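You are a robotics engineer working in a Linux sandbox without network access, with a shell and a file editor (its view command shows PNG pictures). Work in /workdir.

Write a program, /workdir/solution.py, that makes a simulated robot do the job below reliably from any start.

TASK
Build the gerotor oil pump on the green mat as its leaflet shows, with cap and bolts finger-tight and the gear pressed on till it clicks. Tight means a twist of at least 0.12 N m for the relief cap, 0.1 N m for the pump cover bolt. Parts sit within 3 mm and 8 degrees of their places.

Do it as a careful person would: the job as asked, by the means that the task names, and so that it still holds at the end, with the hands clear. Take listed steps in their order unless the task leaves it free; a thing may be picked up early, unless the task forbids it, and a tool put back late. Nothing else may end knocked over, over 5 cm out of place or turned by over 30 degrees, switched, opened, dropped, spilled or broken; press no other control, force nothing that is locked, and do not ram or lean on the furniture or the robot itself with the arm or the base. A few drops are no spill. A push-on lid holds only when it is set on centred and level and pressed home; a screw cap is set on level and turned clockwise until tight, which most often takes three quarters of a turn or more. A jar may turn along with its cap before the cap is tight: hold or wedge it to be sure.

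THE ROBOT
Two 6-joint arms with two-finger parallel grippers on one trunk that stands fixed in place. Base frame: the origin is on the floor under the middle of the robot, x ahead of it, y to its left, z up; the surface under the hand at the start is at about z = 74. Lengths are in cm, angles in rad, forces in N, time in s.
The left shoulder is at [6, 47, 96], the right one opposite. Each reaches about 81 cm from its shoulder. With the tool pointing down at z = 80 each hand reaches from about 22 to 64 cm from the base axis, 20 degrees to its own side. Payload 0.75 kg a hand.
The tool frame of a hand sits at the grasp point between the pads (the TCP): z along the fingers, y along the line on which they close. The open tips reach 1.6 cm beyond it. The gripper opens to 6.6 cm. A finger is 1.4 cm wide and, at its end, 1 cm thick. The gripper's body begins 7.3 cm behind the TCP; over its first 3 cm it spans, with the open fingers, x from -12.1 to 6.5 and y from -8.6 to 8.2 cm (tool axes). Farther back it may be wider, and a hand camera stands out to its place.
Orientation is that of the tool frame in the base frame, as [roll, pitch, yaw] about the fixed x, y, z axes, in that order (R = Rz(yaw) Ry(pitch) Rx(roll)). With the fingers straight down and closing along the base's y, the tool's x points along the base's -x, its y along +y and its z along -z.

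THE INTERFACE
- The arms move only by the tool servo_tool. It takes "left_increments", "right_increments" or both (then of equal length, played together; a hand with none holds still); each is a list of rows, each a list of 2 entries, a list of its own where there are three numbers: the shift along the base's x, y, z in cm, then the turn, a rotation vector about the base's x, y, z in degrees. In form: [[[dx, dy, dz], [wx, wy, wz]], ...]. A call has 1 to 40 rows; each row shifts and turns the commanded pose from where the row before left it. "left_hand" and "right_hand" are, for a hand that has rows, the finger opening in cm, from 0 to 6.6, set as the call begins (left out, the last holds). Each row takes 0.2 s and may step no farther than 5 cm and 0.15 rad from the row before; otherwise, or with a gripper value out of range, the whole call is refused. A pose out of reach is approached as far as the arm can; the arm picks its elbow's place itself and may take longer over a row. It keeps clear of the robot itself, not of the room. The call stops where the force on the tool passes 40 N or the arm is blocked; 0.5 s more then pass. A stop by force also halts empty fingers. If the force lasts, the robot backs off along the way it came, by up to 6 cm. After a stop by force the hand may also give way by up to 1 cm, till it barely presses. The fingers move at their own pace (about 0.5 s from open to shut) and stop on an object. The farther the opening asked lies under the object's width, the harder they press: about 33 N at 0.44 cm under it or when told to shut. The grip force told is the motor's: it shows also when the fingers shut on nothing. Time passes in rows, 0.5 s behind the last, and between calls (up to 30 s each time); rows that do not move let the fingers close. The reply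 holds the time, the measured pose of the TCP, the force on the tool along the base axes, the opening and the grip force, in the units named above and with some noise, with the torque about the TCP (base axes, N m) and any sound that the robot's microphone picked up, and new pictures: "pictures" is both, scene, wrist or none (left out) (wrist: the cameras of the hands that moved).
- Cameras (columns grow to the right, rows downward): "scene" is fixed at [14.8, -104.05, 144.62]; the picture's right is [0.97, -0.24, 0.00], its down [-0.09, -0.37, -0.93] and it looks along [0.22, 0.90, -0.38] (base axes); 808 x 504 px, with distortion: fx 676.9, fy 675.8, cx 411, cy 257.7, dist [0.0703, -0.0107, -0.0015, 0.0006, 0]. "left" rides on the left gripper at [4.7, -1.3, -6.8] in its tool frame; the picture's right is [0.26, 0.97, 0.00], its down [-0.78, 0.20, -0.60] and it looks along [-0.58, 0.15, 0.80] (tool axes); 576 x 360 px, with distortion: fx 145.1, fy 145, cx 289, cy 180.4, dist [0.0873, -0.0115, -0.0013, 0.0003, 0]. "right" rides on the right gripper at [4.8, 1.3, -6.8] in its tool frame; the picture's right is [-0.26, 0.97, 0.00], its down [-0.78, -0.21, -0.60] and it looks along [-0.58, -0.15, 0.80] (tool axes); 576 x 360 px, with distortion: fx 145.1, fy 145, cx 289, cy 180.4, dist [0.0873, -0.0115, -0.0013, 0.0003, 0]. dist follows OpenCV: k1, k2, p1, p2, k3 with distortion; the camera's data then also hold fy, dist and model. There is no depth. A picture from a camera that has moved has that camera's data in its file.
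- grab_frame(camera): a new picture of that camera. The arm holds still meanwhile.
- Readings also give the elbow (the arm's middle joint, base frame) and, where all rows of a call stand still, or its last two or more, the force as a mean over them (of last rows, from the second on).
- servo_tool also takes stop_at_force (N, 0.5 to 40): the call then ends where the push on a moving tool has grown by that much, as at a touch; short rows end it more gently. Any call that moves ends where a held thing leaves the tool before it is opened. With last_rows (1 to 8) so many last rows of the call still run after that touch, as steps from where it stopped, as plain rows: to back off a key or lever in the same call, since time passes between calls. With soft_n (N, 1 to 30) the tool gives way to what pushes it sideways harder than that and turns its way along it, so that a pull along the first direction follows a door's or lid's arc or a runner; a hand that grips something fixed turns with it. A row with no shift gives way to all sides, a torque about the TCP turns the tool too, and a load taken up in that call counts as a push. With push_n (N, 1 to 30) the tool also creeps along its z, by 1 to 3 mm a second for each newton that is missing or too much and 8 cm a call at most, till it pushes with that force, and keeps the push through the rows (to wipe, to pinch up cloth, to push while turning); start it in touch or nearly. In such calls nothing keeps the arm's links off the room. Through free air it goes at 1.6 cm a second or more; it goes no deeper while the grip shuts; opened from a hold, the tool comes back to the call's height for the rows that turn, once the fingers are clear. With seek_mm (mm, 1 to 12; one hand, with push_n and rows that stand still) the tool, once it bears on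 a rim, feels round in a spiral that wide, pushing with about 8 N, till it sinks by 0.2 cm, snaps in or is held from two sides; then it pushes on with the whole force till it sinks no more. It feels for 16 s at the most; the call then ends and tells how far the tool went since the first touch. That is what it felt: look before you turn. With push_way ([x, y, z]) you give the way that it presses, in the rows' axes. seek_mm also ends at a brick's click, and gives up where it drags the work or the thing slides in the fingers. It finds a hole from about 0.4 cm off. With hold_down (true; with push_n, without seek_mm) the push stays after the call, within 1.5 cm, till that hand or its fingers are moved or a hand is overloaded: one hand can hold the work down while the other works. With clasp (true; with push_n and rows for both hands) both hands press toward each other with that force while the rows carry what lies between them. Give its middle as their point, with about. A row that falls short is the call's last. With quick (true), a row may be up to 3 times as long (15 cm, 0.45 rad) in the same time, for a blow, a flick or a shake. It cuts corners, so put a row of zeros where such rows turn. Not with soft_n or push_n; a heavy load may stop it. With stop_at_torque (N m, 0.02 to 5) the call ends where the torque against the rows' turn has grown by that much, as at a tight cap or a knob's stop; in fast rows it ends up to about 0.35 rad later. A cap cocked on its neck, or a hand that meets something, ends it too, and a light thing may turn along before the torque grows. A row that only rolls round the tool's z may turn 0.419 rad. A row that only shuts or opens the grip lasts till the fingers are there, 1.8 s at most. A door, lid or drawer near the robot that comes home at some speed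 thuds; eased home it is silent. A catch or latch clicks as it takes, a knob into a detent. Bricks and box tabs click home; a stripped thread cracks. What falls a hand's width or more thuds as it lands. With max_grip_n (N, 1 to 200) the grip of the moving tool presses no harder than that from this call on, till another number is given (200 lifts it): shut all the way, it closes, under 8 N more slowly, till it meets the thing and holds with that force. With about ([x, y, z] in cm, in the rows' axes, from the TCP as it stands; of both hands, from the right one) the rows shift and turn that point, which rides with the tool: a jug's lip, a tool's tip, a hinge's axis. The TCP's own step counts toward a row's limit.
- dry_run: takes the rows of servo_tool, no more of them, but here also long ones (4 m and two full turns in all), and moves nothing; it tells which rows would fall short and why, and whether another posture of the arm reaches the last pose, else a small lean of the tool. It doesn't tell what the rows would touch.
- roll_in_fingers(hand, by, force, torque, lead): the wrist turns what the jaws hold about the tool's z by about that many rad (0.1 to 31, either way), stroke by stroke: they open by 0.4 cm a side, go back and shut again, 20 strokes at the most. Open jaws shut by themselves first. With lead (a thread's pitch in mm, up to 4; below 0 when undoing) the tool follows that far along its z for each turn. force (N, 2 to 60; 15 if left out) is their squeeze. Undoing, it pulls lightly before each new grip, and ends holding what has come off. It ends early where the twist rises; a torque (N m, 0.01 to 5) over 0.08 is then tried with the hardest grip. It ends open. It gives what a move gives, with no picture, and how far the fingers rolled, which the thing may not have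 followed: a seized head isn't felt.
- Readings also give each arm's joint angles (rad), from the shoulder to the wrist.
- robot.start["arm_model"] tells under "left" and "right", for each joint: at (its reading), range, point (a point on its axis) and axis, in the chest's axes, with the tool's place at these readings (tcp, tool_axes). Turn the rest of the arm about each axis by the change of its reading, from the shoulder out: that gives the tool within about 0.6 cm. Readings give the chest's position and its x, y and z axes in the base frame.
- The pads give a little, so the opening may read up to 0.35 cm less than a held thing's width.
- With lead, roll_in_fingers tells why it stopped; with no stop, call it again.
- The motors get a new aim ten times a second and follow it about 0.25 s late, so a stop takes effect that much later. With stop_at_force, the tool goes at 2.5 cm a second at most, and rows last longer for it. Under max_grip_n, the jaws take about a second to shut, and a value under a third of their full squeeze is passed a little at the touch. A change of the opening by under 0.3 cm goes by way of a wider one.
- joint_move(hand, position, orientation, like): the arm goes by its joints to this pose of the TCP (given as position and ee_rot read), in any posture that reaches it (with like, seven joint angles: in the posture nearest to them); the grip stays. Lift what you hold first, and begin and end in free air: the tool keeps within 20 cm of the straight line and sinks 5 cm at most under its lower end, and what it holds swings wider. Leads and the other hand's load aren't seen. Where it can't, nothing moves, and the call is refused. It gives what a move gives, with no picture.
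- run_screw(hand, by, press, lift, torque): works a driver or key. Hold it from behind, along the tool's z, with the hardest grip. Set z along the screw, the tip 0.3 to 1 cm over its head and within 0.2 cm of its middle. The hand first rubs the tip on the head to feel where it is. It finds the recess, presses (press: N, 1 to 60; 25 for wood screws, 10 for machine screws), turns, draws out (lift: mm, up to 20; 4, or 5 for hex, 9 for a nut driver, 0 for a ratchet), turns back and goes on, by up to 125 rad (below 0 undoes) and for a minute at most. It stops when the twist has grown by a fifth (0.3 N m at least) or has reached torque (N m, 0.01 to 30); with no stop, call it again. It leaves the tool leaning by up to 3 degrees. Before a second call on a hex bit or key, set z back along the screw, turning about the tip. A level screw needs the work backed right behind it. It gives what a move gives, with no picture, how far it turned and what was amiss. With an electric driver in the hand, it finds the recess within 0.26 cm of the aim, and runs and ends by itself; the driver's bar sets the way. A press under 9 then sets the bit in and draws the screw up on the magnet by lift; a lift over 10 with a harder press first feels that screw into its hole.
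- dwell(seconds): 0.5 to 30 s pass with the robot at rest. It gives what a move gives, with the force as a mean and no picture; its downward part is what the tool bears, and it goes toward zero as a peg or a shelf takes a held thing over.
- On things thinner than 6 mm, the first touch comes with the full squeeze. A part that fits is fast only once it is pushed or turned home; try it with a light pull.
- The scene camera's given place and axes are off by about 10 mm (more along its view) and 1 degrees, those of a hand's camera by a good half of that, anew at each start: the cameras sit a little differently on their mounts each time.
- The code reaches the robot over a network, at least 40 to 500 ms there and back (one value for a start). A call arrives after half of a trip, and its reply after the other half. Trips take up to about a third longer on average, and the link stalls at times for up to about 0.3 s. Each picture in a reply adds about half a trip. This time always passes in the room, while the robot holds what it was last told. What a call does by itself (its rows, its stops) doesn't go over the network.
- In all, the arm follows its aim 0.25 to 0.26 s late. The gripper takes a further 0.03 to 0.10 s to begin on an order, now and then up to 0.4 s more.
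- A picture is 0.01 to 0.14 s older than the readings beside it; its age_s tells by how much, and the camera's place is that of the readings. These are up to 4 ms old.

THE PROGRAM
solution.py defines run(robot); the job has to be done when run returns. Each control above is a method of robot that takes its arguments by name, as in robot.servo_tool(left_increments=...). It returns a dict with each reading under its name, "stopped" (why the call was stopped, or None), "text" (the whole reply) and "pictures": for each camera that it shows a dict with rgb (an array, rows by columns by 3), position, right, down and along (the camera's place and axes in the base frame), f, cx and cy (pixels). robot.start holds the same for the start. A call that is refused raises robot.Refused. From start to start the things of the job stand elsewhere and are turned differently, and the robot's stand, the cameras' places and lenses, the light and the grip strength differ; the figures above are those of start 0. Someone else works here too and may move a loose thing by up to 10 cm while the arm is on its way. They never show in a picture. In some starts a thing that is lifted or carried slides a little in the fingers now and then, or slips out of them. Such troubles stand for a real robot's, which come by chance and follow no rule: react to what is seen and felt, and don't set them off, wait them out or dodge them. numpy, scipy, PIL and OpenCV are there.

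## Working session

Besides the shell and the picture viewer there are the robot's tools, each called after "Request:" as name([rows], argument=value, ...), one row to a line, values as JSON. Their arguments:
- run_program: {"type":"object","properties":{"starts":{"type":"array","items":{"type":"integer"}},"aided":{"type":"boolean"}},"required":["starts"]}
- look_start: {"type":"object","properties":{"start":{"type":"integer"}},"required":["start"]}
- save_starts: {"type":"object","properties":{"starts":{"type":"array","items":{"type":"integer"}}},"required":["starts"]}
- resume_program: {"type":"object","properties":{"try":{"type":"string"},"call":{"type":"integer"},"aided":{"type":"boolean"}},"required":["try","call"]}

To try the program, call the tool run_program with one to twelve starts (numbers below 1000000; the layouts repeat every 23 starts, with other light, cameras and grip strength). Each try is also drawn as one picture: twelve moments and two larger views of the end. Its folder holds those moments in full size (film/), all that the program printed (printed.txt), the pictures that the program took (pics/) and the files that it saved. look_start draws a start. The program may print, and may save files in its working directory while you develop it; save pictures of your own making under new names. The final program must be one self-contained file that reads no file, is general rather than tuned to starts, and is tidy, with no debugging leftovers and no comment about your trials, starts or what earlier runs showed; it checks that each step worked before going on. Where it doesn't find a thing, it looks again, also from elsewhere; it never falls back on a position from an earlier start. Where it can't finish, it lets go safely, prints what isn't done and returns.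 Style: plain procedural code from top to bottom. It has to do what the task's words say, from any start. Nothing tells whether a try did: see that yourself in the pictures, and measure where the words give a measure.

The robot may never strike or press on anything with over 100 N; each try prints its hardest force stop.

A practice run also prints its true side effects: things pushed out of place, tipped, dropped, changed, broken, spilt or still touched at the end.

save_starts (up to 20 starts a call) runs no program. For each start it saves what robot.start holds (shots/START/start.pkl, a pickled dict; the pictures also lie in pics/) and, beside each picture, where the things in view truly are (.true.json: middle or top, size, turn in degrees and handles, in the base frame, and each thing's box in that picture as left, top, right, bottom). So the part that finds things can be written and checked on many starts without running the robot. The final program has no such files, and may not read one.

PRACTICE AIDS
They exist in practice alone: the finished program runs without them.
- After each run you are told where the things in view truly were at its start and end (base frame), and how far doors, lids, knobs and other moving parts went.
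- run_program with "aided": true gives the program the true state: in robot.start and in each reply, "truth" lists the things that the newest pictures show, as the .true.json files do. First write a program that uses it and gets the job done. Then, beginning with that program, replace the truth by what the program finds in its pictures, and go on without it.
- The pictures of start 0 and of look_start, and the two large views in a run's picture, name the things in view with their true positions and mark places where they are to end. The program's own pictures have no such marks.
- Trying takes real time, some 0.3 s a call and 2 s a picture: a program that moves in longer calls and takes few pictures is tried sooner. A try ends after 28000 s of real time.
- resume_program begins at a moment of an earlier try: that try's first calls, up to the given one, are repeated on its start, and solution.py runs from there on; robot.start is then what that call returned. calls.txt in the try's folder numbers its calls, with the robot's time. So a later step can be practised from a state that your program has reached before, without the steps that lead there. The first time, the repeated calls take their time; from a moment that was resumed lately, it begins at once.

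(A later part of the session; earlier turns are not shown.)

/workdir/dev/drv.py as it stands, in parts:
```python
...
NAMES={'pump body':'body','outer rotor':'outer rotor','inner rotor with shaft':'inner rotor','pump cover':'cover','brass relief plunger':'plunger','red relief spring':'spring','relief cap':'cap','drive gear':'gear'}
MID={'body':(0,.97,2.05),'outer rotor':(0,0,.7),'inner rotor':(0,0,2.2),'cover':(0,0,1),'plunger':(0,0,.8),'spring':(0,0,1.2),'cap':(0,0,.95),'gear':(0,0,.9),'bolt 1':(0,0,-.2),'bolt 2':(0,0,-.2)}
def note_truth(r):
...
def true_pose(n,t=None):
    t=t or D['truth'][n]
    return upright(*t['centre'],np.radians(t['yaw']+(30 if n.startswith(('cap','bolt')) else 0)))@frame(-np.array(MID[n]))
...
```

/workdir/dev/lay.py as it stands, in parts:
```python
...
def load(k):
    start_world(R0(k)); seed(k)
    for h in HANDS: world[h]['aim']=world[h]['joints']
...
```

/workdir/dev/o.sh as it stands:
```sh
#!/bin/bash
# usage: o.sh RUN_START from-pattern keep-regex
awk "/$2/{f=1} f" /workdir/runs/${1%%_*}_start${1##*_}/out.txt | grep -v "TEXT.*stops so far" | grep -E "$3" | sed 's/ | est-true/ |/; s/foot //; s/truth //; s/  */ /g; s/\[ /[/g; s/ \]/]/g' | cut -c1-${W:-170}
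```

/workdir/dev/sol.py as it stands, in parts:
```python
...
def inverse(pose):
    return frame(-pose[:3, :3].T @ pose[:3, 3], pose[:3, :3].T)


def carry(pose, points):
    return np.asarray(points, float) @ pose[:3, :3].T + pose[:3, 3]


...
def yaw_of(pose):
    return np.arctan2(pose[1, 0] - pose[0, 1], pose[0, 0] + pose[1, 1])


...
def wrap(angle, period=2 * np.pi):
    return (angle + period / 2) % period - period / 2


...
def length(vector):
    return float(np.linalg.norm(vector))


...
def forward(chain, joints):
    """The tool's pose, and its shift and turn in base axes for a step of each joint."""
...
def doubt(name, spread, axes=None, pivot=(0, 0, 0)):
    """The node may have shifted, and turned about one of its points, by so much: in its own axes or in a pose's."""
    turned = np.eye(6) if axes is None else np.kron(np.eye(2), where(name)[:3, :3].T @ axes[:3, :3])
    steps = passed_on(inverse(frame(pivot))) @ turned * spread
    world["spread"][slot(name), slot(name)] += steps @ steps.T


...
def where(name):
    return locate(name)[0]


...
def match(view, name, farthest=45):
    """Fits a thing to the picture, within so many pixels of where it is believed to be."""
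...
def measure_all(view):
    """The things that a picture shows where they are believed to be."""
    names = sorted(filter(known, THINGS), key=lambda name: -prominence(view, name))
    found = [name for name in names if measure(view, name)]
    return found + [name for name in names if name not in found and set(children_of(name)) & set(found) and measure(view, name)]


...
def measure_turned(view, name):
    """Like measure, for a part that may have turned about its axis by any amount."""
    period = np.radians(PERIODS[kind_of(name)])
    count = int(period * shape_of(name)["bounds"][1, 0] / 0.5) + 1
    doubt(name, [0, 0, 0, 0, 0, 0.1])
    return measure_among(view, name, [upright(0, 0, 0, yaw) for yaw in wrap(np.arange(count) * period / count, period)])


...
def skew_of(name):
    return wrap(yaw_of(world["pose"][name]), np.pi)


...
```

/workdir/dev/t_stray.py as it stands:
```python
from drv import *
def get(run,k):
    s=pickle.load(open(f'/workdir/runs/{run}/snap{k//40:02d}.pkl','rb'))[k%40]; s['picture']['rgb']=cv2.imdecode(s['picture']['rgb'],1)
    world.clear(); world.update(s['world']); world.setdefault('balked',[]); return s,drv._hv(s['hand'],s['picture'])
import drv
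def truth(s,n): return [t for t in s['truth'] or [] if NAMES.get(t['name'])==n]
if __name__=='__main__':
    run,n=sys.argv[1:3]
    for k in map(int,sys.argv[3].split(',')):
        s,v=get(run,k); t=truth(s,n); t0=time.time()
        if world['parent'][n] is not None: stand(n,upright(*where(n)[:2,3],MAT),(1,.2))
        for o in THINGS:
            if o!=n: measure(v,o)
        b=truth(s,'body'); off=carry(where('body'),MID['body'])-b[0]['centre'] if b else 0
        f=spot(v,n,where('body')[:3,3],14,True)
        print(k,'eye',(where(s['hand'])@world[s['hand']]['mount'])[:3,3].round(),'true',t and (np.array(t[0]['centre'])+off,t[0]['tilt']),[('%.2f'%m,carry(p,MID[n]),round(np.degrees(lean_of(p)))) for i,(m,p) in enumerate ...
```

```bash
cd /workdir/dev; export OMP_NUM_THREADS=1 OPENBLAS_NUM_THREADS=1; cat > st_tow.py <<'EOF'
import re,glob,sys,collections,pickle
from drv import *
from multiprocessing import Pool
def one(d):
    out=[]
    for f in sorted(glob.glob(d+'/snap*.pkl'))[1:5]:
        for s in pickle.load(open(f,'rb'))[::3]:
            T=s['truth'] or []; b=[t for t in T if t['name']=='pump body']
            if not b or 'after' not in s: continue
            B=inverse(true_pose('body',b[0]))
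            for t in T:
                n=NAMES.get(t['name'],'bolt' if 'bolt' in t['name'] else None)
                if n and n!='body' and (n=='bolt' or s['after']['parent'].get(n)=='body'):
                    p=carry(B,np.array(t['centre']))
                    if n=='bolt':
                        if abs(p[1])>.5 or abs(abs(p[0])-4.9)>.5 or p[2]>3.6: continue
                        n+='+-'[int(p[0]<0)]
                    out.append((n,p))
    return out
if __name__=='__main__':
    ds=sorted(sum((glob.glob(f'/workdir/runs/{r}_start*') for r in sys.argv[1:]),[]))
    R=sum(Pool(2).map(one,ds),[]); np.set_printoptions(precision=3)
    for k in sorted({r[0] for r in R}):
        E=np.array([r[1] for r in R if r[0]==k]); E=E[np.linalg.norm((E-np.median(E,0))[:,:2],axis=1)<.4]; print(k,len(E),E.mean(0),E.std(0))
EOF
python3 st_tow.py 026 030
```

```text
bolt+ 111 [ 4.896 -0.058  3.37 ] [0.035 0.04  0.053]
bolt- 258 [-4.898 -0.047  3.361] [0.037 0.05  0.042]
cap 579 [-0.004  5.753  4.291] [0.045 0.04  0.136]
cover 409 [-0.005 -0.05   3.85 ] [0.062 0.067 0.   ]
gear 19 [-0.021 -0.058  5.924] [0.063 0.036 0.044]
inner rotor 890 [ 0.009 -0.048  3.65 ] [0.049 0.061 0.   ]
outer rotor 935 [ 0.274 -0.065  2.15 ] [0.051 0.055 0.   ]
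plunger 806 [0.013 5.764 1.45 ] [0.067 0.056 0.   ]
spring 696 [-0.005  5.773  3.455] [0.068 0.065 0.079]
```

```bash
cd /workdir/dev; export OMP_NUM_THREADS=1 OPENBLAS_NUM_THREADS=1; sed -i "s/'body':(0,.97,2.05)/'body':(0,1.025,2.0)/" drv.py; python3 st_rel.py 024 025 026 030; python3 - <<'EOF'
import pickle,numpy as np
np.set_printoptions(precision=2,suppress=True,linewidth=200)
R=pickle.load(open('rel.pkl','rb'))
for k,th in (('plunger',.27),('spring',.4),('cap',.19),('bolt',.32)):
    for ok in (1,0):
        E=np.array([r[5] for r in R if r[1]==k and r[2]==0 and (r[3]<th)==ok and np.linalg.norm(r[5])<.8 and r[3]<1.15])
        print(k,'ok' if ok else 'fail',len(E),E.mean(0),E.std(0))
    for lo,hi in ((0,3),(3,10),(10,60)):
        Q=[r for r in R if r[1]==k and r[2]==0 and lo<=r[6]<hi and r[3]<1.15]
        if Q: print('   tilt',lo,hi,len(Q),'fail %.2f'%np.mean([r[3]>th for r in Q]),np.mean([r[5] for r in Q],0))
EOF
```

```text
outer rotor left 21 mean [ 0.05 -0.01 -0.05] sd [0.05 0.06 0.04]
outer rotor right 21 mean [ 0.06  0.03 -0.06] sd [0.05 0.05 0.05]
inner rotor left 16 mean [-0.02  0.02  0.02] sd [0.04 0.06 0.13]
inner rotor right 14 mean [ 0.02 -0.02  0.04] sd [0.05 0.05 0.04]
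plunger left 14 mean [-0.06  0.02  0.08] sd [0.06 0.04 0.12]
plunger right 19 mean [-0.06  0.    0.07] sd [0.05 0.06 0.06]
spring left 15 mean [-0.06 -0.01  0.05] sd [0.09 0.06 0.15]
spring right 20 mean [-0.04 -0.02  0.02] sd [0.04 0.04 0.09]
cap left 26 mean [-0.06  0.    0.05] sd [0.05 0.04 0.04]
cap right 18 mean [-0.04 -0.01  0.06] sd [0.05 0.05 0.04]
cover left 9 mean [ 0.01 -0.01 -0.09] sd [0.06 0.04 0.06]
cover right 15 mean [ 0.04  0.01 -0.09] sd [0.07 0.06 0.06]
bolt left 28 mean [-0.03  0.01  0.18] sd [0.1  0.08 0.12]
bolt right 33 mean [-0.05 -0.03  0.17] sd [0.08 0.1  0.09]
gear left 7 mean [-0.03  0.05  0.08] sd [0.05 0.04 0.05]
gear right 17 mean [-0.06 -0.02  0.05] sd [0.05 0.03 0.05]
plunger ok 26 [-0.07  0.    0.08] [0.06 0.05 0.08]
plunger fail 10 [-0.04  0.02  0.03] [0.06 0.06 0.11]
   tilt 0 3 30 fail 0.27 [-0.06  0.01  0.08]
   tilt 3 10 3 fail 0.33 [-0.09  0.    0.06]
   tilt 10 60 3 fail 0.33 [-0.06 -0.01 -0.02]
spring ok 25 [-0.05  0.    0.03] [0.05 0.05 0.09]
spring fail 11 [-0.07 -0.01  0.11] [0.1  0.06 0.16]
   tilt 0 3 30 fail 0.30 [-0.06 -0.01  0.05]
   tilt 3 10 4 fail 0.25 [-0.01 -0.04 -0.03]
   tilt 10 60 2 fail 0.50 [-0.07  0.11  0.21]
cap ok 20 [-0.03 -0.    0.05] [0.05 0.04 0.05]
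cap fail 16 [-0.05 -0.01  0.05] [0.04 0.05 0.04]
   tilt 0 3 34 fail 0.44 [-0.04 -0.01  0.05]
   tilt 3 10 1 fail 0.00 [-0.04 -0.    0.12]
   tilt 10 60 1 fail 1.00 [-0.07 -0.01  0.04]
bolt ok 57 [-0.04 -0.02  0.18] [0.09 0.09 0.11]
bolt fail 8 [-0.06  0.03  0.09] [0.09 0.12 0.15]
   tilt 0 3 60 fail 0.10 [-0.28 -0.02  0.17]
   tilt 3 10 2 fail 0.00 [-0.08 -0.12  0.26]
   tilt 10 60 5 fail 0.40 [-0.05 -0.01  0.12]
```

```bash
cd /workdir/dev; cat > st_low.py <<'EOF'
import re,glob,sys
import numpy as np
PL={'outer rotor':.8,'inner rotor':2.1,'plunger':.85,'spring':1.35,'gear':1.05,'cap':.95,'bolt':.6,'cover':.85}
R={}
for d in sorted(sum((glob.glob(f'/workdir/runs/{r}_start*') for r in sys.argv[1:]),[])):
    cur=None
    for l in open(d+'/out.txt'):
        if l.startswith('# pick'):
            m=re.match(r'# pick (\w+) (.*?) \[.*\]t(\d+)',l); cur=m[2]; tilt=int(m[3]); low=[]
        elif l.startswith('#') or l.startswith('Trouble'): cur=None
        elif cur and 'lowered' in l: low.append(l.split()[1])
        elif cur and 'in hand' in l and cur!='body':
            v=np.array(re.findall(r'\[(.*?)\]',l)[0].split(),float); a=np.array(re.findall(r'\[(.*?)\]',l)[1].split(),float)
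            if abs(a[2])>.8: R.setdefault(cur.rstrip(' 12'),[]).append((d.split('start')[1],tilt,low,(np.array([.19,0,1.67])-v)@a-PL[cur.rstrip(' 12')]))
            cur=None
for k,v in R.items():
    z=np.array([x[3] for x in v]); print(k,len(z),np.percentile(z,[0,10,25,50,75,90,100]).round(2))
for x in sorted(R['outer rotor'],key=lambda x:x[3])[:14]: print(x[0],x[1],x[2],'%.2f'%x[3])
EOF
python3 st_low.py 024 025 026 030
```

```text
Traceback (most recent call last):
  File "/workdir/dev/st_low.py", line 13, in <module>
    v=np.array(re.findall(r'\[(.*?)\]',l)[0].split(),float); a=np.array(re.findall(r'\[(.*?)\]',l)[1].split(),float)
               ~~~~~~~~~~~~~~~~~~~~~~~~~~^^^
IndexError: list index out of range
```

```bash
cd /workdir/dev; sed -i "s/elif cur and 'in hand' in l and/elif cur and 'in hand' in l and 'axis' in l and/" st_low.py; python3 st_low.py 024 025 026 030
```

```text
outer rotor 67 [-0.62 -0.23 -0.12 -0.03  0.06  0.14  0.33]
gear 126 [-0.02  0.07  0.13  0.2   0.27  0.31  0.59]
cap 64 [-0.66 -0.2  -0.1   0.01  0.09  0.13  0.33]
cover 50 [-0.16 -0.04  0.06  0.21  0.26  0.31  0.42]
inner rotor 34 [-0.28 -0.16 -0.05  0.01  0.09  0.2   0.43]
plunger 50 [-0.49 -0.15 -0.04  0.06  0.12  0.16  0.39]
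spring 38 [-0.23 -0.08 -0.04  0.01  0.07  0.18  0.6 ]
bolt 65 [-0.37 -0.11 -0.05  0.04  0.11  0.17  0.63]
288 0 ['-0.26'] -0.62
526 0 ['-0.30'] -0.50
936 0 ['-0.17', '0.11'] -0.43
526 0 ['-0.30'] -0.41
526 0 ['-0.25'] -0.35
451 0 ['-0.10'] -0.34
349 14 ['-0.19'] -0.23
939 0 ['0.03'] -0.23
400 0 ['-0.20'] -0.20
652 7 ['-0.12', '-0.10'] -0.19
501 0 ['-0.06'] -0.18
751 0 ['-0.18'] -0.16
751 0 ['-0.02', '0.06'] -0.15
825 0 ['-0.14'] -0.15
```

```bash
cd /workdir; W=200 dev/o.sh 030_936 "fit outer" "." | head -24;  W=200 dev/o.sh 030_939 "fit outer" "." | head -20; cat dev/mv3.py
```

```text
# fit outer rotor @78
# inspect outer rotor @78
 pic 15 call 82 right cover:0.82/214/1 rack:0.60/140/1 inner rotor:0.71/88/0
 spot outer rotor 0.72[44. 9.3 74.]t0
 outer rotor [43.5, 9.7, 74.7] yaw -19.0 tilt 0 [74.0, 75.4] | [0.33 -0.45 0.01] yaw 71.5 lean 0.0 
# pick left outer rotor [-0. -0. 2.5]t7 @82
 pic 16 call 89 left outer rotor:0.65/223/0 cover:0.84/155/0 gear:0.71/29/0 rack:0.50/13/4
 pic 17 call 91 left outer rotor:0.66/247/0 cover:0.85/168/0 gear:0.66/24/0
 lowered -0.20 miss [0.12 -0.08] p -0.0
 lowered 0.08 miss [-0.04 0.13] p 0.1
 pic 18 call 108 left outer rotor:0.64/242/0 cover:0.84/173/0 gear:0.66/28/0
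 pic 19 call 110 left outer rotor:0.65/228/1 cover:0.84/165/0
 pic 20 call 113 left 
 in hand outer rotor [0.46 -0.04 2.5] axis [-0.15 0. -0.99] w 5.47
 outer rotor [43.6, 9.5, 78.5] yaw -19.0 tilt 1 [77.7, 79.2] | [0.32 -0.53 0.02] yaw 71.6 lean 0.4 
 in hand outer rotor [0.46 -0.04 2.5] axis [-0.15 0. -0.99] w 5.47
 outer rotor [43.6, 9.5, 78.5] yaw -19.0 tilt 1 [77.7, 79.2] | [0.32 -0.53 0.02] yaw 71.6 lean 0.4 
# put left outer rotor [41.3 -1.2 74.]t0 @113
 pic 21 call 117 left 
 in hand outer rotor [0.46 -0.04 2.49] axis [-0.16 0.01 -0.99] w 5.47
 outer rotor [41.1, -0.9, 76.7] yaw -42.0 tilt 1 [76.0, 77.4] | [0.17 -0.37 0.09] yaw 71.9 lean 0.1 
 lowered 0.36 miss [-0.02 0.13] p 4.7
 pic 22 call 129 left body:0.84/296/0 outer rotor:0.78/224/0 gear:0.75/56/0 rack:0.69/109/0 cover:0.87/98/2 spring:0.70/40/0
 outer rotor [41.1, -0.9, 74.7] yaw -42.0 tilt 0 [74.0, 75.4] | [0.27 -0.45 -0.01] yaw 71.5 lean 0.0 
# fit outer rotor @185
# inspect outer rotor @185
 pic 33 call 192 left body:0.66/154/1 cover:0.71/256/0
 spot outer rotor 0.83[54.2 18.3 74.]t0
 outer rotor [54.4, 18.4, 74.7] yaw -113.0 tilt 0 [74.0, 75.4] | [-0.19 -0.11 -0.01] yaw 143.5 lean 0.0 
# pick left outer rotor [0.1 -0.2 2.5]t0 @192
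 pic 34 call 195 left outer rotor:0.67/215/0 cover:0.74/223/0 body:0.67/167/0
 pic 35 call 197 left outer rotor:0.64/233/0 cover:0.72/231/0 body:0.60/155/2
 lowered 0.03 miss [-0.05 0.07] p -0.0
 pic 36 call 203 left outer rotor:0.61/247/1 cover:0.69/248/0 body:0.57/122/0
 pic 37 call 205 left outer rotor:0.61/234/0 cover:0.70/207/1 body:0.61/126/1
 pic 38 call 208 left 
 in hand outer rotor [0.13 0.01 2.24] axis [-0.02 0. -1.] w 5.51
 outer rotor [54.3, 18.1, 78.5] yaw -114.0 tilt 1 [77.7, 79.2] | [-0.19 -0.12 0.01] yaw 144.3 lean 0.5 
 in hand outer rotor [0.13 0.01 2.24] axis [-0.02 0. -1.] w 5.51
 outer rotor [54.3, 18.1, 78.5] yaw -114.0 tilt 1 [77.7, 79.2] | [-0.19 -0.12 0.01] yaw 144.3 lean 0.5 
# insert outer rotor @208
 pic 39 call 213 left 
 in hand outer rotor [0.14 0.01 2.23] axis [-0.02 0. -1.] w 5.51
 outer rotor [44.2, 10.6, 80.1] yaw -124.0 tilt 1 [79.4, 80.8] | [-0.26 -0.09 0.02] yaw 144.1 lean 0.4 
import sys,pickle,glob,numpy as np, sol
np.set_printoptions(suppress=True,precision=2,linewidth=220)
r,k=sys.argv[1].split('_'); M=pickle.load(open(f'/workdir/runs/{r}_start{k}/moves.pkl','rb')); h=sys.argv[2]; a,b=map(int,sys.argv[3:5])
ch=pickle.load(open(f'/workdir/runs/{r}_start{k}/snap00.pkl','rb'))[0]['world'][h]['chain']
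I=lambda v:(1000*v).round().astype(int)
for m,n in zip(M,M[1:]):
    if a<=m[0]<=b:
        aim,j,sag,band,_,_,_=n[3][h]; f,w,g=m[3][h][4:]
        st=lambda q:np.linalg.norm(sol.carry(sol.forward(ch,q)[0],(0,0,-20))-ch['points'][1])
        print(m[0],round(m[1],1),'aim',I(aim),'aim-j',I(aim-j),'stretch %.2f %.2f'%(st(aim),st(j)),'F',f)
```

```bash
cd /workdir/dev; export OMP_NUM_THREADS=1 OPENBLAS_NUM_THREADS=1; cat > mv5.py <<'EOF'
import sys,pickle,glob,numpy as np, sol
np.set_printoptions(suppress=True,precision=2,linewidth=220)
r,k=sys.argv[1].split('_'); M=pickle.load(open(f'/workdir/runs/{r}_start{k}/moves.pkl','rb')); h=sys.argv[2]; a,b=map(int,sys.argv[3:5])
ch=pickle.load(open(f'/workdir/runs/{r}_start{k}/snap00.pkl','rb'))[0]['world'][h]['chain']
I=lambda v:(1000*v).round().astype(int)
for m,n in zip(M,M[1:]):
    if a<=m[0]<=b:
        aim,j,sag,band,_,_,_=n[3][h]; f,w,g=m[3][h][4:]
        print(m[0],round(m[1],1),'tip',sol.carry(sol.forward(ch,j)[0],sol.TIP),'aim-j',I(aim-j)[:5],'sag',I(sag)[1:3],'band',I(band)[1:3],'Fz',f and f[2],'w',w,*[x for x in m[2] if x!='hand'][:1])
EOF
python3 mv5.py 030_939 left 197 208; grep -n "pick .* outer" ../runs/030_start936/out.txt;  W=200 ./o.sh 030_936 "put left outer" "." | sed -n 7,26p
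```

```text
197 276.4 tip [54.55 18.47 75.86] aim-j [ 4 -5 -3  1 -4] sag [-33  -1] band [28  6] Fz 3.7 w 6.6 pictures
198 277.4 tip [54.42 18.37 75.7 ] aim-j [ 4 -8 -3  2 -9] sag [-33  -1] band [28  6] Fz 3.0 w 6.6
199 278.2 tip [54.5  18.26 75.58] aim-j [  3 -11  -2   1 -10] sag [-33  -1] band [28  6] Fz 4.6 w 6.6
200 279.3 tip [54.48 18.28 75.01] aim-j [ -1  -8  -3   1 -11] sag [-33  -1] band [28  6] Fz 4.9 w 6.6
201 280.3 tip [54.62 18.17 74.57] aim-j [-2 -7 -7  1  0] sag [-33  -1] band [28  6] Fz 3.4 w 6.6
202 281.4 tip [54.56 18.2  74.45] aim-j [  2 -34  -3  -1  -3] sag [-33  -1] band [28  6] Fz -2.7 w 6.6
203 282.2 tip [54.54 18.2  74.45] aim-j [  2 -34  -4   0  -2] sag [-33  -1] band [28  6] Fz -2.3 w 6.6 pictures
204 283.8 tip [54.46 18.2  74.36] aim-j [  2 -32 -10  -3   2] sag [-33  -1] band [28  6] Fz -0.2 w 5.51 left_hand
205 284.7 tip [54.45 18.19 74.37] aim-j [  2 -32 -10  -3   2] sag [-38  -2] band [28  6] Fz 0.2 w 5.51 pictures
206 285.9 tip [54.44 18.07 75.82] aim-j [ -1 -60  -9  -1  -1] sag [-37  -2] band [27  7] Fz -8.7 w 5.51
207 287.1 tip [54.44 17.97 78.09] aim-j [ -4 -52 -17   2   9] sag [-32  -7] band [22 11] Fz -7.3 w 5.51
208 288.0 tip [54.46 17.97 78.13] aim-j [ -4 -52 -16   2   8] sag [-32  -7] band [22 11] Fz -7.9 w 5.51 pictures
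51:# pick left outer rotor [-0.  -0.   2.5]t7 @82
74:# pick right outer rotor [0.2 0.1 2.5]t0 @132
148:# pick right outer rotor [0.2 0.  2.5]t0 @264
 outer rotor [41.1, -0.9, 74.7] yaw -42.0 tilt 0 [74.0, 75.4] | [0.27 -0.45 -0.01] yaw 71.5 lean 0.0 
# inspect outer rotor @129
 pic 23 call 132 left body:0.83/246/0 cover:0.88/48/0 gear:0.73/53/0 rack:0.50/56/1
 spot outer rotor 0.77[41.4 -1.3 74.]t0
 outer rotor [41.1, -0.9, 74.7] yaw -42.0 tilt 0 [74.0, 75.4] | [0.28 -0.46 -0.01] yaw 71.5 lean 0.0 
# pick right outer rotor [0.2 0.1 2.5]t0 @132
 pic 24 call 139 right body:0.75/205/0 outer rotor:0.76/210/0 bolt 2:0.68/61/0 rack:0.64/190/0 bolt 1:0.76/18/0 cover:0.83/13/0 gear:0.80/21/1 inner rotor:0.03/20/0
 pic 25 call 141 right outer rotor:0.72/228/1 body:0.69/179/0 bolt 2:0.59/79/2 rack:0.61/165/1 cover:0.83/14/0 inner rotor:0.02/14/0
 lowered -0.17 miss [0.14 0.22] p 0.0
 lowered 0.11 miss [0.03 -0.05] p -0.0
 pic 26 call 149 right outer rotor:0.70/238/1 body:0.61/166/1 bolt 2:0.55/84/0 cover:0.29/87/0 rack:0.44/193/1 inner rotor:0.03/50/0
 pic 27 call 151 right outer rotor:0.68/225/1 body:0.62/168/0 bolt 2:0.55/85/0 cover:0.24/87/0 rack:0.44/208/1 inner rotor:0.07/58/0
 pic 28 call 154 right 
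 in hand outer rotor [-0.07 -0.02 2.03] axis [0.02 0. -1.] w 5.48
 outer rotor [40.9, -1.2, 78.0] yaw -42.0 tilt 1 [77.3, 78.8] | [0.23 -0.47 0.15] yaw 71.5 lean 0.6 
 in hand outer rotor [-0.07 -0.02 2.03] axis [0.02 0. -1.] w 5.48
 outer rotor [40.9, -1.2, 78.0] yaw -42.0 tilt 1 [77.3, 78.8] | [0.23 -0.47 0.15] yaw 71.5 lean 0.6 
# insert outer rotor @154
 pic 29 call 159 right 
 in hand outer rotor [-0.05 -0.02 2.02] axis [0.02 0. -1.] w 5.48
```

```bash
cd /workdir/dev; export OMP_NUM_THREADS=1 OPENBLAS_NUM_THREADS=1; python3 mv5.py 030_936 right 141 160; cat > t_tipz.py <<'EOF'
from t_stray import *
run,n=sys.argv[1:3]
for k in map(int,sys.argv[3].split(',')):
    s,v=get(run,k); h=s['hand']; a=carry(inverse(where(n)),carry(where(h),TIP)); world.update(s['after']); print(k,s['call'],'tip in part before',a,'after',carry(inverse(where(n)),carry(where(h),TIP)),'true',[t['foot_top_z'] for t in truth(s,n)],'est foot %.2f'%where(n)[2,3])
EOF
python3 t_tipz.py 030_start936 "outer rotor" 24,25,26,27,28,29; python3 t_tipz.py 030_start939 "outer rotor" 34,35,36,37,38
```

```text
141 268.8 tip [40.98 -0.65 75.95] aim-j [  4 -10   8  -2  -8] sag [-25   3] band [17  6] Fz 3.4 w 6.57 pictures
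142 270.4 tip [40.96 -0.77 75.35] aim-j [  4 -10   5  -2  -8] sag [-25   3] band [17  6] Fz 3.0 w 6.57
143 271.6 tip [40.87 -0.91 74.82] aim-j [  4 -16   7  -3 -16] sag [-25   3] band [17  6] Fz 4.1 w 6.57
144 272.9 tip [40.87 -0.91 74.96] aim-j [  2 -24   5  -1  -8] sag [-25   3] band [17  6] Fz 0.1 w 6.57
145 274.2 tip [41.02 -0.71 76.03] aim-j [  0 -24  -1  -1  -1] sag [-25   5] band [17  6] Fz 0.8 w 6.57
146 275.5 tip [41.1  -0.56 75.69] aim-j [ -1 -11   6   0  -9] sag [-25   5] band [17  6] Fz 5.0 w 6.57
147 276.9 tip [40.98 -0.63 75.09] aim-j [  0 -10   2   1  -4] sag [-25   5] band [17  6] Fz 3.7 w 6.57
148 278.2 tip [40.93 -0.76 74.92] aim-j [  1 -28   5   0  -7] sag [-25   5] band [17  6] Fz 0.3 w 6.57
149 279.4 tip [40.82 -0.91 74.59] aim-j [  1 -25 -13  -2   6] sag [-25   5] band [17  6] Fz -1.8 w 6.57 pictures
150 281.5 tip [40.81 -0.89 74.62] aim-j [  1 -27  -9   0   2] sag [-25   5] band [17  6] Fz -0.3 w 5.48 right_hand
151 282.6 tip [40.8  -0.9  74.61] aim-j [  1 -26 -11   0   3] sag [-31   3] band [17  6] Fz 0.3 w 5.48 pictures
152 284.4 tip [40.71 -1.02 75.2 ] aim-j [  0 -64   4   2  -6] sag [-39   6] band [25  6] Fz -7.0 w 5.48
153 286.3 tip [40.6  -1.18 77.92] aim-j [ -1 -61  -1   3  -5] sag [-37   0] band [24  6] Fz -7.8 w 5.48
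154 287.4 tip [40.6  -1.15 78.01] aim-j [ -1 -58  -4   3  -3] sag [-37   0] band [24  6] Fz -6.8 w 5.48 pictures
155 288.9 tip [40.63 -1.13 78.03] aim-j [ -1 -61   3   2  -8] sag [-37   0] band [24  6] Fz -7.1 w 5.48 position
156 290.2 tip [40.6  -1.25 80.75] aim-j [  2 -53 -24  -2   9] sag [-33 -13] band [20 11] Fz -8.7 w 5.48
157 292.4 tip [ 43.25 -11.76  81.14] aim-j [  0 -56  17  -2 -16] sag [-36   6] band [20 11] Fz -4.8 w 5.48
158 293.7 tip [ 42.73 -11.7   79.51] aim-j [  0  -9  10  -2 -12] sag [-33   3] band [23  9] Fz 3.3 w 5.48
159 294.9 tip [ 42.71 -11.76  79.41] aim-j [-1 -9  6 -2 -8] sag [-33   3] band [23  9] Fz 3.5 w 5.48 pictures
160 296.9 tip [ 42.93 -11.7   77.69] aim-j [ 3 -8 -7 -3 -6] sag [-32   3] band [24  9] Fz 3.1 w 5.48
24 139 tip in part before [0.01 0.18 4.11] after [0.06 0.22 4.06] true [[74.0, 75.4]] est foot 73.99
25 141 tip in part before [-0.01  0.07  1.79] after [-0.01  0.05  1.74] true [[74.0, 75.4]] est foot 74.00
26 149 tip in part before [-0.27 -0.1   0.42] after [-0.26 -0.09  0.37] true [[74.0, 75.4]] est foot 74.00
27 151 tip in part before [-0.22 -0.13  0.4 ] after [-0.24 -0.11  0.39] true [[74.0, 75.4]] est foot 74.01
28 154 tip in part before [-0.24 -0.11  0.39] after [-0.24 -0.11  0.39] true [[77.3, 78.8]] est foot 77.43
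29 159 tip in part before [-0.23 -0.11  0.37] after [-0.23 -0.11  0.37] true [[78.9, 80.3]] est foot 78.94
34 195 tip in part before [0.15 0.04 3.85] after [0.17 0.05 3.82] true [[74.0, 75.4]] est foot 73.99
35 197 tip in part before [0.1  0.23 2.13] after [0.09 0.21 2.12] true [[74.0, 75.4]] est foot 74.00
36 203 tip in part before [-0.04 -0.02  0.71] after [-0.07 -0.01  0.67] true [[74.0, 75.4]] est foot 74.00
37 205 tip in part before [-0.05  0.08  0.58] after [-0.05  0.05  0.57] true [[74.0, 75.4]] est foot 74.01
38 208 tip in part before [-0.05  0.05  0.57] after [-0.05  0.05  0.57] true [[77.7, 79.2]] est foot 77.81
```

```bash
cd /workdir/dev; export OMP_NUM_THREADS=1 OPENBLAS_NUM_THREADS=1; W=200 ./o.sh 030_939 "insert outer" "." | sed -n 5,34p | cut -c1-140; python3 mv5.py 030_939 left 214 232
```

```text
 pic 40 call 220 left body:0.69/275/0 outer rotor:0.64/235/0 gear:0.65/72/0 cap:0.67/115/2 cover:0.66/51/0 rack:0.46/70/0 bolt 2:0.87/3/0
 pic 41 call 224 left body:0.68/284/0 outer rotor:0.64/235/0 gear:0.62/71/0 cap:0.66/115/1 cover:0.67/51/0 rack:0.47/86/0 bolt 2:0.64/12/0
 lowered 0.35 miss [-0.1 0.05] p 4.0
 pic 42 call 229 left 
 in hand outer rotor [0.07 0. 2.22] axis [0.07 0. -1.] w 5.51
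 outer rotor [43.9, 11.0, 77.8] yaw -123.0 tilt 6 [76.8, 78.8] | [-0.29 -0.1 0.12] yaw 143.4 lean 4.7 
 pic 43 call 234 left body:0.72/286/0 outer rotor:0.70/224/0 gear:0.66/85/0 cap:0.69/119/1 cover:0.70/58/0 rack:0.50/84/0 bolt 2:0.64/12/0
 lowered 0.25 miss [-0.07 0.07] p 4.9
 pic 44 call 242 left 
 in hand outer rotor [0.04 -0. 2.21] axis [0.15 0. -0.99] w 5.51
 outer rotor [44.1, 10.9, 77.3] yaw -124.0 tilt 6 [76.4, 78.3] | [-0.28 -0.1 0.18] yaw 144.5 lean 4.0 
 pic 45 call 245 left body:0.73/262/0 outer rotor:0.77/212/0 gear:0.68/100/0 cap:0.71/119/1 cover:0.72/66/0 rack:0.53/85/0 bolt 2:0.77/13/0
 lowered 0.30 miss [-0.03 0.02] p 5.3
 pic 46 call 251 left 
 in hand outer rotor [0.06 -0. 2.18] axis [0.16 0. -0.99] w 5.52
 outer rotor [44.4, 11.0, 78.0] yaw -124.0 tilt 6 [77.1, 79.0] | [-0.35 -0.11 0.22] yaw 144.8 lean 0.9 
 pic 47 call 255 left body:0.75/263/0 outer rotor:0.65/209/1 gear:0.68/101/0 cap:0.74/118/1 cover:0.76/70/0 rack:0.57/107/0 bolt 2:0.72/23/0
 lowered 0.32 miss [-0.05 0.12] p 5.7
 pic 48 call 262 left 
 in hand outer rotor [0.05 -0. 2.18] axis [0.17 -0. -0.98] w 5.52
 outer rotor [44.5, 10.5, 78.4] yaw -124.0 tilt 5 [77.4, 79.3] | [-0.36 -0.03 0.11] yaw 144.5 lean 1.1 
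 pic 49 call 268 left body:0.77/261/0 outer rotor:0.71/203/1 gear:0.69/104/0 cap:0.71/116/1 cover:0.66/70/0 rack:0.57/113/0 bolt 2:0.69/28/0
 lowered 0.33 miss [-0.16 -0.02] p 4.5
 pic 50 call 274 left 
 in hand outer rotor [0.06 -0.01 2.17] axis [0.19 0. -0.98] w 5.52
 outer rotor [44.0, 10.7, 77.9] yaw -124.0 tilt 7 [76.8, 78.9] | [-0.33 -0.08 0.13] yaw 144.3 lean 0.6 
Trouble: the outer rotor did not go in @274
 at insert < fit
# back_off @274
# set_down left outer rotor @278
214 295.3 tip [44.07 10.56 77.34] aim-j [ 3 -9  3 -2 -6] sag [-34   1] band [25  8] Fz 3.5 w 5.51
215 296.1 tip [44.03 10.57 77.21] aim-j [  2 -12   3  -7  -8] sag [-34   1] band [25  8] Fz 2.6 w 5.51
216 297.0 tip [44.09 10.6  77.17] aim-j [ -3 -13   4  -5 -12] sag [-34   1] band [25  8] Fz 3.2 w 5.51
217 297.8 tip [44.18 10.67 77.26] aim-j [ -2 -13 -12  -5   4] sag [-34  -1] band [25 10] Fz 0.3 w 5.51
218 298.7 tip [44.37 10.56 77.3 ] aim-j [  3 -13  -8  -1  -5] sag [-34  -1] band [25 10] Fz 3.1 w 5.51
219 299.5 tip [44.32 10.5  77.28] aim-j [  4 -14  -8  -1   9] sag [-34  -1] band [25 10] Fz 0.9 w 5.51
220 300.4 tip [44.29 10.5  77.26] aim-j [  3 -14 -10  -1  10] sag [-34  -1] band [25 10] Fz 0.9 w 5.51 pictures
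221 301.6 tip [44.12 10.67 77.26] aim-j [  3 -14  -9  -2   3] sag [-34  -1] band [25 10] Fz -0.3 w 5.51
222 302.4 tip [44.17 10.7  77.3 ] aim-j [  3 -14  -7   3  -9] sag [-34  -1] band [25 10] Fz 0.8 w 5.51
223 303.2 tip [44.21 10.55 77.34] aim-j [  3 -14  -5   1 -10] sag [-34  -1] band [25 10] Fz 1.3 w 5.51
224 304.1 tip [44.22 10.53 77.33] aim-j [  3 -15  -4   1 -10] sag [-34  -1] band [25 10] Fz 1.6 w 5.51 pictures
225 305.4 tip [44.4  10.39 77.07] aim-j [-2 -7 -3  0 -3] sag [-34  -1] band [25 10] Fz 2.6 w 5.51
226 306.5 tip [44.37 10.48 76.88] aim-j [-1 -2 -4  0  3] sag [-34  -1] band [25 10] Fz 5.3 w 5.51
227 307.5 tip [44.31 10.54 76.8 ] aim-j [-1  2 -3  0  1] sag [-34  -1] band [25 10] Fz 7.5 w 5.51
228 308.6 tip [44.07 10.73 77.45] aim-j [ -1 -55   5   2  -4] sag [-33  -2] band [24 10] Fz -6.4 w 5.51
229 309.4 tip [43.96 10.83 77.43] aim-j [ -2 -51  -2   3  -3] sag [-33  -2] band [24 10] Fz -6.6 w 5.51 pictures
230 310.8 tip [44.13 10.71 77.46] aim-j [ -1  -3 -20   0   6] sag [-27 -10] band [24 10] Fz 0.3 w 5.51
231 311.7 tip [44.15 10.54 77.17] aim-j [  2  -4 -18   0   6] sag [-27  -9] band [24  9] Fz 1.7 w 5.51
232 312.6 tip [44.13 10.55 77.12] aim-j [ -4  -7 -15   0   3] sag [-27  -9] band [24  9] Fz 1.7 w 5.51
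```

```bash
cd /workdir/dev; export OMP_NUM_THREADS=1 OPENBLAS_NUM_THREADS=1; cat > t_cov2.py <<'EOF'
from t_stray import *
run=sys.argv[1]
for k in map(int,sys.argv[2].split(',')):
  for mode in (0,1):
    s,v=get(run,k)
    doubt("body", [0.1, 0.1, 0, 0, 0, 0.02])
    if mode==0: doubt('cover',[0,0,0,0,0,.06]); seen=measure_all(v)
    else: measure_turned(v,'cover'); seen=measure_all(v)
    b,c=truth(s,'body'),truth(s,'cover')
    print(k,mode,seen,'true',b[0]['yaw'],wrap(c[0]['yaw']-b[0]['yaw'],180),'| est body yaw %.1f skew %.1f'%(np.degrees(yaw_of(where('body'))),np.degrees(skew_of('cover'))),'%.2f %.2f'%(match(v,'body')['score'],match(v,'cover')['score']))
EOF
python3 t_cov2.py 030_start928 134,136,137,139,140,146,148; cat ../src/s4_fit.py | sed -n 1,130p
```

```text
134 0 ['body', 'cover', 'inner rotor', 'bolt 1', 'rack'] true 45.0 1.0 | est body yaw 45.3 skew 0.6 0.58 0.68
134 1 ['body', 'cover', 'inner rotor', 'bolt 1', 'rack'] true 45.0 1.0 | est body yaw 45.1 skew 0.8 0.59 0.68
136 0 ['body', 'cover', 'inner rotor', 'bolt 1', 'rack'] true 45.0 -3.0 | est body yaw 42.6 skew 0.4 0.56 0.65
136 1 ['body', 'cover', 'inner rotor', 'bolt 1', 'rack'] true 45.0 -3.0 | est body yaw 45.3 skew -2.4 0.54 0.66
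137 0 ['body', 'cover', 'inner rotor', 'bolt 1', 'rack'] true 45.0 -4.0 | est body yaw 44.5 skew -3.0 0.61 0.69
137 1 ['body', 'cover', 'inner rotor', 'bolt 1', 'rack'] true 45.0 -4.0 | est body yaw 45.4 skew -4.0 0.59 0.69
139 0 ['body', 'cover', 'inner rotor', 'bolt 1', 'rack'] true 45.0 -4.0 | est body yaw 44.5 skew -2.8 0.59 0.69
139 1 ['body', 'cover', 'inner rotor', 'bolt 1', 'rack'] true 45.0 -4.0 | est body yaw 44.7 skew -3.1 0.60 0.69
140 0 ['body', 'cover', 'inner rotor', 'bolt 1', 'rack'] true 45.0 -4.0 | est body yaw 44.8 skew -3.2 0.58 0.69
140 1 ['body', 'cover', 'inner rotor', 'bolt 1', 'rack'] true 45.0 -4.0 | est body yaw 44.9 skew -3.3 0.59 0.70
146 0 ['body', 'cover', 'bolt 1', 'cap', 'gear'] true 45.0 -4.0 | est body yaw 44.7 skew -2.8 0.73 0.81
146 1 ['body', 'cover', 'bolt 1', 'gear'] true 45.0 -4.0 | est body yaw 44.3 skew -2.5 0.71 0.82
148 0 ['body', 'cover', 'inner rotor', 'bolt 1', 'rack'] true 45.0 -4.0 | est body yaw 44.8 skew -3.2 0.61 0.70
148 1 ['body', 'cover', 'inner rotor', 'bolt 1', 'rack'] true 45.0 -4.0 | est body yaw 44.7 skew -3.2 0.60 0.71
# ---------------------------------------------------------------- pictures and edge fitting


def sharpened(image):
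    """A picture with less grain and, whatever the camera, edges of about the same sharpness."""
    fine, wider, coarse = (cv2.GaussianBlur(np.asarray(image, np.float32), (0, 0), size) for size in (0.5, 1.2, 2))
    steep, gentle = (np.hypot(*np.gradient(blurred.mean(2))) for blurred in (fine, coarse))
    crests = (gentle > 8) & (steep >= 0.95 * cv2.dilate(steep, np.ones((3, 3))))
    sharpness = np.median(np.r_[steep[crests] / gentle[crests], 2.6])
    return fine + float(np.interp(sharpness, (1.7, 2.0, 2.3, 2.7), (1.9, 1.0, 0.45, 0))) * (fine - wider)


def make_view(picture):
    axes = np.array([picture["right"], picture["down"], picture["along"]], float).T
    return {"tone": sharpened(picture["rgb"]), "told": frame(picture["position"], turn(turn_vector(axes))),
            "focus": np.array([picture["f"], picture.get("fy", picture["f"])]),
            "centre": np.array([picture["cx"], picture["cy"]]),
            "lens": np.asarray(picture.get("dist", np.zeros(5)), float), "fingers": []}


def project(view, points):
    """Pixels of points that are given in the camera's frame; far outside for what the lens can't see."""
    depth = np.maximum(points[..., 2], 1e-3)
    x, y = points[..., 0] / depth, points[..., 1] / depth
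    k1, k2, p1, p2, k3 = view["lens"]
    square = np.minimum(x * x + y * y, 5.0)
    gain = 1 + square * (k1 + square * (k2 + square * k3))
    bent = np.stack([x * gain + 2 * p1 * x * y + p2 * (square + 2 * np.minimum(x * x, 5)),
                     y * gain + 2 * p2 * x * y + p1 * (square + 2 * np.minimum(y * y, 5))], -1)
    return np.clip(bent * view["focus"] + view["centre"], -5000, 5000)


def sample(image, pixels, mode=cv2.INTER_CUBIC):
    flat = pixels.reshape(-1, 2).astype(np.float32)
    count = len(flat)
    flat = np.vstack([flat, np.zeros((256 - count % 256, 2), np.float32)]).reshape(-1, 256, 2)
    values = cv2.remap(image, flat, None, mode, borderMode=cv2.BORDER_REPLICATE)
    return values.reshape(-1, *image.shape[2:])[:count].reshape(*pixels.shape[:-1], *image.shape[2:])


def in_sight(view, points, pixels):
    """Which points of the camera's frame lie within the picture and not behind a finger."""
    rows, columns = view["tone"].shape[:2]
    seen = (pixels > 3).all(-1) & (pixels[..., 0] < columns - 4) & (pixels[..., 1] < rows - 4)
    for planes in view["fingers"]:
        slope = points @ planes[:, :3].T + 1e-9
        cut = (0.1 - planes[:, 3]) / slope
        seen &= np.where(slope < 0, cut, 0).max(-1) > np.minimum(np.where(slope > 0, cut, 1).min(-1), 1)
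    return seen


def outline_in(view, pose, edges):
    """Where the picture shows a thing's edges, for a pose of it in the camera's frame."""
    points = carry(pose, edges[:, :3])
    pixels = project(view, points)
    along = project(view, carry(pose, edges[:, :3] + 0.02 * edges[:, 3:6])) - pixels
    stretch = np.linalg.norm(along, axis=1)
    keep = in_sight(view, points, pixels) & (stretch > 0.2 * np.median(np.r_[stretch, 1e-3]))
    edges, pixels, along = edges[keep], pixels[keep], along[keep] / stretch[keep, None]
    normal = np.c_[along[:, 1], -along[:, 0]]
    weight = edges[:, 7].copy()
    if len(edges) > 1:
        a, b = cKDTree(pixels).query_pairs(2.6, output_type="ndarray").T
        same = edges[a, 6] == edges[b, 6]
        weight /= np.maximum(1, (1 + np.bincount(np.r_[a[same], b[same]], minlength=len(edges))) / 3.5)
        apart = np.abs(((pixels[a] - pixels[b]) * normal[a]).sum(1))
        crowded = ~same & (np.abs((normal[a] * normal[b]).sum(1)) > 0.8) & (apart > 0.35)
        weight[np.unique(np.r_[a[crowded], b[crowded]])] *= 0.2
    return {"points": edges[:, :3], "pixels": pixels, "normal": normal, "weight": weight}


def edge_offsets(view, pixels, normal, reach):
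    """How far along each normal the most likely edge lies, and how clear it is (0 to 1)."""
    offsets = np.arange(-reach - 1, reach + 1.01, 0.5)
    colour = sample(view["tone"], pixels[:, None] + normal[:, None] * offsets[None, :, None])
    slope = np.linalg.norm(colour[:, 2:] - colour[:, :-2], axis=2)
    offsets = offsets[2:-2]
    left, middle, right = slope[:, :-2], slope[:, 1:-1], slope[:, 2:]
    floor = 6 + 0.05 * colour.mean((1, 2))[:, None]
    clear = middle ** 2 / (middle ** 2 + floor ** 2) * (middle >= left) * (middle > right)
    best = (clear * middle ** 0.4 * np.exp(-0.7 * (offsets / reach) ** 2)).argmax(1)
    pick = np.arange(len(pixels)), best
    bend = np.minimum(left[pick] - 2 * middle[pick] + right[pick], -1e-6)
    return offsets[best] + 0.5 * np.clip(0.5 * (left[pick] - right[pick]) / bend, -0.5, 0.5), clear[pick]


def edge_rates(view, pose, points, normal):
    """How the edges move along their normals for each of the six steps of the thing in its own frame."""
    pixels = project(view, carry(pose, points))
    moves = [np.tile(axis, (len(points), 1)) for axis in np.eye(3)] + [np.cross(axis, points) for axis in np.eye(3)]
    return np.stack([((project(view, carry(pose, points + 1e-4 * move)) - pixels) * normal).sum(1) * 1e4
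                     for move in moves], 1)


def fit_pose(view, pose, edges, stiffness, prior, reaches=(3, 2.5, 2, 1.5, 1.5)):
    """Fits a thing's pose in the camera to the picture's edges; the stiffness ties it to the prior pose.
    Neighbouring edge points err alike, so a long outline counts for less than its number of points."""
    fit = {"pose": pose, "score": 0.0, "count": 0.0, "strain": 0.0}
    for reach in reaches:
        seen = outline_in(view, pose, edges)
        count = float(seen["weight"].sum())
        if count < 3:
            return dict(fit, score=0.0)
        offset, clear = edge_offsets(view, seen["pixels"], seen["normal"], reach)
        rates = edge_rates(view, pose, seen["points"], seen["normal"])
        away, step = difference(prior, pose), np.zeros(6)
        worth = seen["weight"] * clear * 12 / np.sqrt(count + 9)
        for softness in (reach, reach / 2, reach / 4, reach / 4):
            weight = worth / (1 + ((offset - rates @ step) / softness) ** 2)
            information = rates.T @ (rates * weight[:, None])
            step = np.linalg.solve(information + stiffness, rates.T @ (weight * offset) - stiffness @ away)
        pose = pose @ nudge(step)
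        match = clear * np.exp(-0.5 * ((offset - rates @ step) / 0.6) ** 2)
        fit = {"pose": pose, "score": float(np.average(match, weights=seen["weight"])), "count": count,
               "information": information, "strain": float((away + step) @ stiffness @ (away + step))}
    return fit


def edge_map(image, blur):
    """For each pixel, the two parts of its edge direction doubled, each scaled by how clear the edge is."""
    across, down = (cv2.Sobel(image, cv2.CV_32F, a, 1 - a, ksize=3, scale=0.125) for a in (1, 0))
    xx, yy, xy = (across * across).sum(2), (down * down).sum(2), (across * down).sum(2)
    size = xx + yy + (5 + 0.04 * image.mean(2)) ** 2
    return cv2.GaussianBlur(np.dstack([(xx - yy) / size, 2 * xy / size]), (0, 0), blur)


def doubled(normal):
    return np.c_[normal[:, 0] ** 2 - normal[:, 1] ** 2, 2 * normal[:, 0] * normal[:, 1]]
```

```bash
cd /workdir/dev; export OMP_NUM_THREADS=1 OPENBLAS_NUM_THREADS=1; cat > st_step.py <<'EOF'
import re,glob,sys,collections,pickle
from drv import *
from multiprocessing import Pool
def one(d):
    out=[]; cur=None; todo=[]
    try: M=pickle.load(open(d+'/moves.pkl','rb'))
    except Exception: return []
    W=pickle.load(open(d+'/snap00.pkl','rb'))[0]['world']
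    for l in open(d+'/out.txt'):
        if l.startswith('# insert'): cur=l.split(' @')[0][9:].strip(); n=0; pic=None
        elif l.startswith('#') or l.startswith('Trouble'): cur=None
        elif cur and l.startswith('  pic'): call=int(l.split()[3]); h=l.split()[4]
        elif cur and 'lowered' in l:
            m=re.search(r'lowered (\S+)',l); ch=W[h]['chain']
            # M[i] has call i+1, state before that call
            P=[carry(forward(ch,M[call+k][3][h][1])[0],(0.19,0,2.6)) for k in range(3)]
            J=[M[call+k][3][h][1] for k in range(2)]; A=[M[call+k][3][h][0] for k in range(2)]
            r=P[0][:2]-ch['points'][1,:2]; far=length(r); r/=far; t=np.array([-r[1],r[0]])*(1 if h=='left' else -1)
            out.append((cur.rstrip(' 12'),n,float(m[1]),far,[(P[k]-P[0])[:2]@r for k in (1,2)],[(P[k]-P[0])[:2]@t for k in (1,2)],[(P[k]-P[0])[2] for k in (1,2)],J[1]-J[0],A[1]-A[0],A[0]-J[0]-M[call][3][h][2],A[1]-J[1]-M[call][3][h][2],M[call][3][h][3],d.split('start')[1])); n+=1
    return out
if __name__=='__main__':
    ds=sorted(sum((glob.glob(f'/workdir/runs/{r}_start*') for r in sys.argv[1:]),[]))
    R=sum(Pool(2).map(one,ds),[]); pickle.dump(R,open('step.pkl','wb')); np.set_printoptions(precision=3)
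    for k in ('outer rotor','inner rotor','plunger','spring','cap','cover','bolt','gear'):
        Q=[r for r in R if r[0]==k and r[1]==0]
        E=np.array([[r[4][0],r[5][0],r[6][0],r[4][1],r[5][1],r[6][1]] for r in Q]); print(k,len(E),'mean',E.mean(0),'sd',E.std(0))
    Q=[r for r in R if r[1]==0]
    for i,n in ((7,'dj'),(8,'daim'),(9,'slack0'),(10,'slack1'),(11,'band')): E=1000*np.array([r[i] for r in Q]); print(n,E.mean(0).round(1),E.std(0).round(1))
EOF
python3 st_step.py 026 030
```

```text
outer rotor 23 mean [ 0.027 -0.02  -0.417  0.009 -0.021 -0.661] sd [0.103 0.059 0.172 0.104 0.054 0.235]
inner rotor 20 mean [ 0.065  0.016 -0.429  0.083  0.006 -0.87 ] sd [0.119 0.062 0.145 0.111 0.06  0.284]
plunger 20 mean [ 0.078 -0.001 -0.405  0.071 -0.004 -0.662] sd [0.13  0.073 0.201 0.112 0.066 0.257]
spring 21 mean [ 0.051  0.015 -0.47   0.066  0.015 -0.813] sd [0.085 0.041 0.147 0.097 0.049 0.323]
cap 22 mean [ 0.053 -0.005 -0.442  0.102 -0.003 -0.826] sd [0.092 0.024 0.179 0.112 0.029 0.24 ]
cover 20 mean [ 0.069 -0.004 -0.411  0.055  0.018 -0.926] sd [0.091 0.038 0.146 0.114 0.085 0.237]
bolt 41 mean [ 0.093  0.006 -0.372  0.09  -0.004 -0.772] sd [0.1   0.056 0.151 0.106 0.05  0.283]
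gear 18 mean [ 0.078  0.019 -0.424  0.101  0.033 -0.853] sd [0.093 0.053 0.139 0.16  0.065 0.306]
dj [ 0.1  8.2  0.4 -0.1 -9.9  0.3] [1.2 3.6 3.6 1.6 4.8 2.2]
daim [  0.2  13.2   0.5   0.  -12.1  -0.1] [2.5 4.6 3.1 1.3 5.1 0.7]
slack0 [ 0.1 16.2  1.   0.  -0.7 -0.3] [2.2 3.8 5.4 2.1 4.3 2.3]
slack1 [ 0.2 21.1  1.   0.2 -2.9 -0.7] [2.3 5.4 4.9 2.2 4.5 2.7]
band [ 2.8 21.8  8.9  3.   5.1  3. ] [0.2 2.9 1.6 0.6 0.9 0.6]
```

```bash
cd /workdir/dev; cat ed.py; cp -r ../src /tmp/src_030; W=170 ./o.sh 030_940 "put right body" "." | head -24
```

```text
import re
def sub(f,a,b):
    f='/workdir/src/'+f; s=open(f).read(); assert s.count(a)==1,(f,a[:50],s.count(a)); open(f,'w').write(s.replace(a,b))
def func(f,name,new):
    f='/workdir/src/'+f; s=open(f).read(); i=s.index('def '+name+'('); j=re.search(r'\n\n\n(?=\S)|\Z',s[i:]).start()+i
    new=new.strip('\n')
    open(f,'w').write(s[:i]+new+s[j:]+('\n' if j==len(s) else '') if new else s[:i]+s[j:].lstrip('\n'))
# put right body [42.3 12.1 74.]t0 @119
 pic 27 call 124 right 
 in hand body [1.05 3.3 3.26] axis [-0.54 0. -0.84] w 1.4
 body [42.6, 11.7, 77.7] yaw -150.0 tilt 0 [75.6, 79.8] | [0.11 -0.64 0.22] yaw -0.7 lean 0.3 
 lowered 2.37 miss [-0.25 -0.3] p 4.1
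Trouble: the body met something as it was set down @126
 at put < shift < place_body
# back_off @126
 STOP 130 stopped in row 4 (right hand): the force on the tool passed its limit at 40 N (the readings are from after the
Trouble: the right arm was stopped: stopped in row 4 (right hand): the force on the tool passed its limit at 40 N (the readings are from after the stop); the commanded po
 at turn_joints < move < withdraw < back_off
# back_off @131
 STOP 134 stopped in row 2 (right hand): the force on the tool passed its limit at 40 N (the readings are from after the
Trouble: the right arm was stopped: stopped in row 2 (right hand): the force on the tool passed its limit at 40 N (the readings are from after the stop); the commanded po
 at turn_joints < move < withdraw < back_off
# back_off @135
 STOP 138 stopped in row 2 (right hand): the force on the tool passed its limit at 40 N (the readings are from after the
Trouble: the right arm was stopped: stopped in row 2 (right hand): the force on the tool passed its limit at 40 N (the readings are from after the stop); the commanded po
 at turn_joints < move < withdraw < back_off
# back_off @139
 STOP 142 stopped in row 2 (right hand): the force on the tool passed its limit at 40 N (the readings are from after the
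Trouble: the right arm was stopped: stopped in row 2 (right hand): the force on the tool passed its limit at 40 N (the readings are from after the stop); the commanded po
 at turn_joints < move < withdraw < back_off
# back_off @143
```

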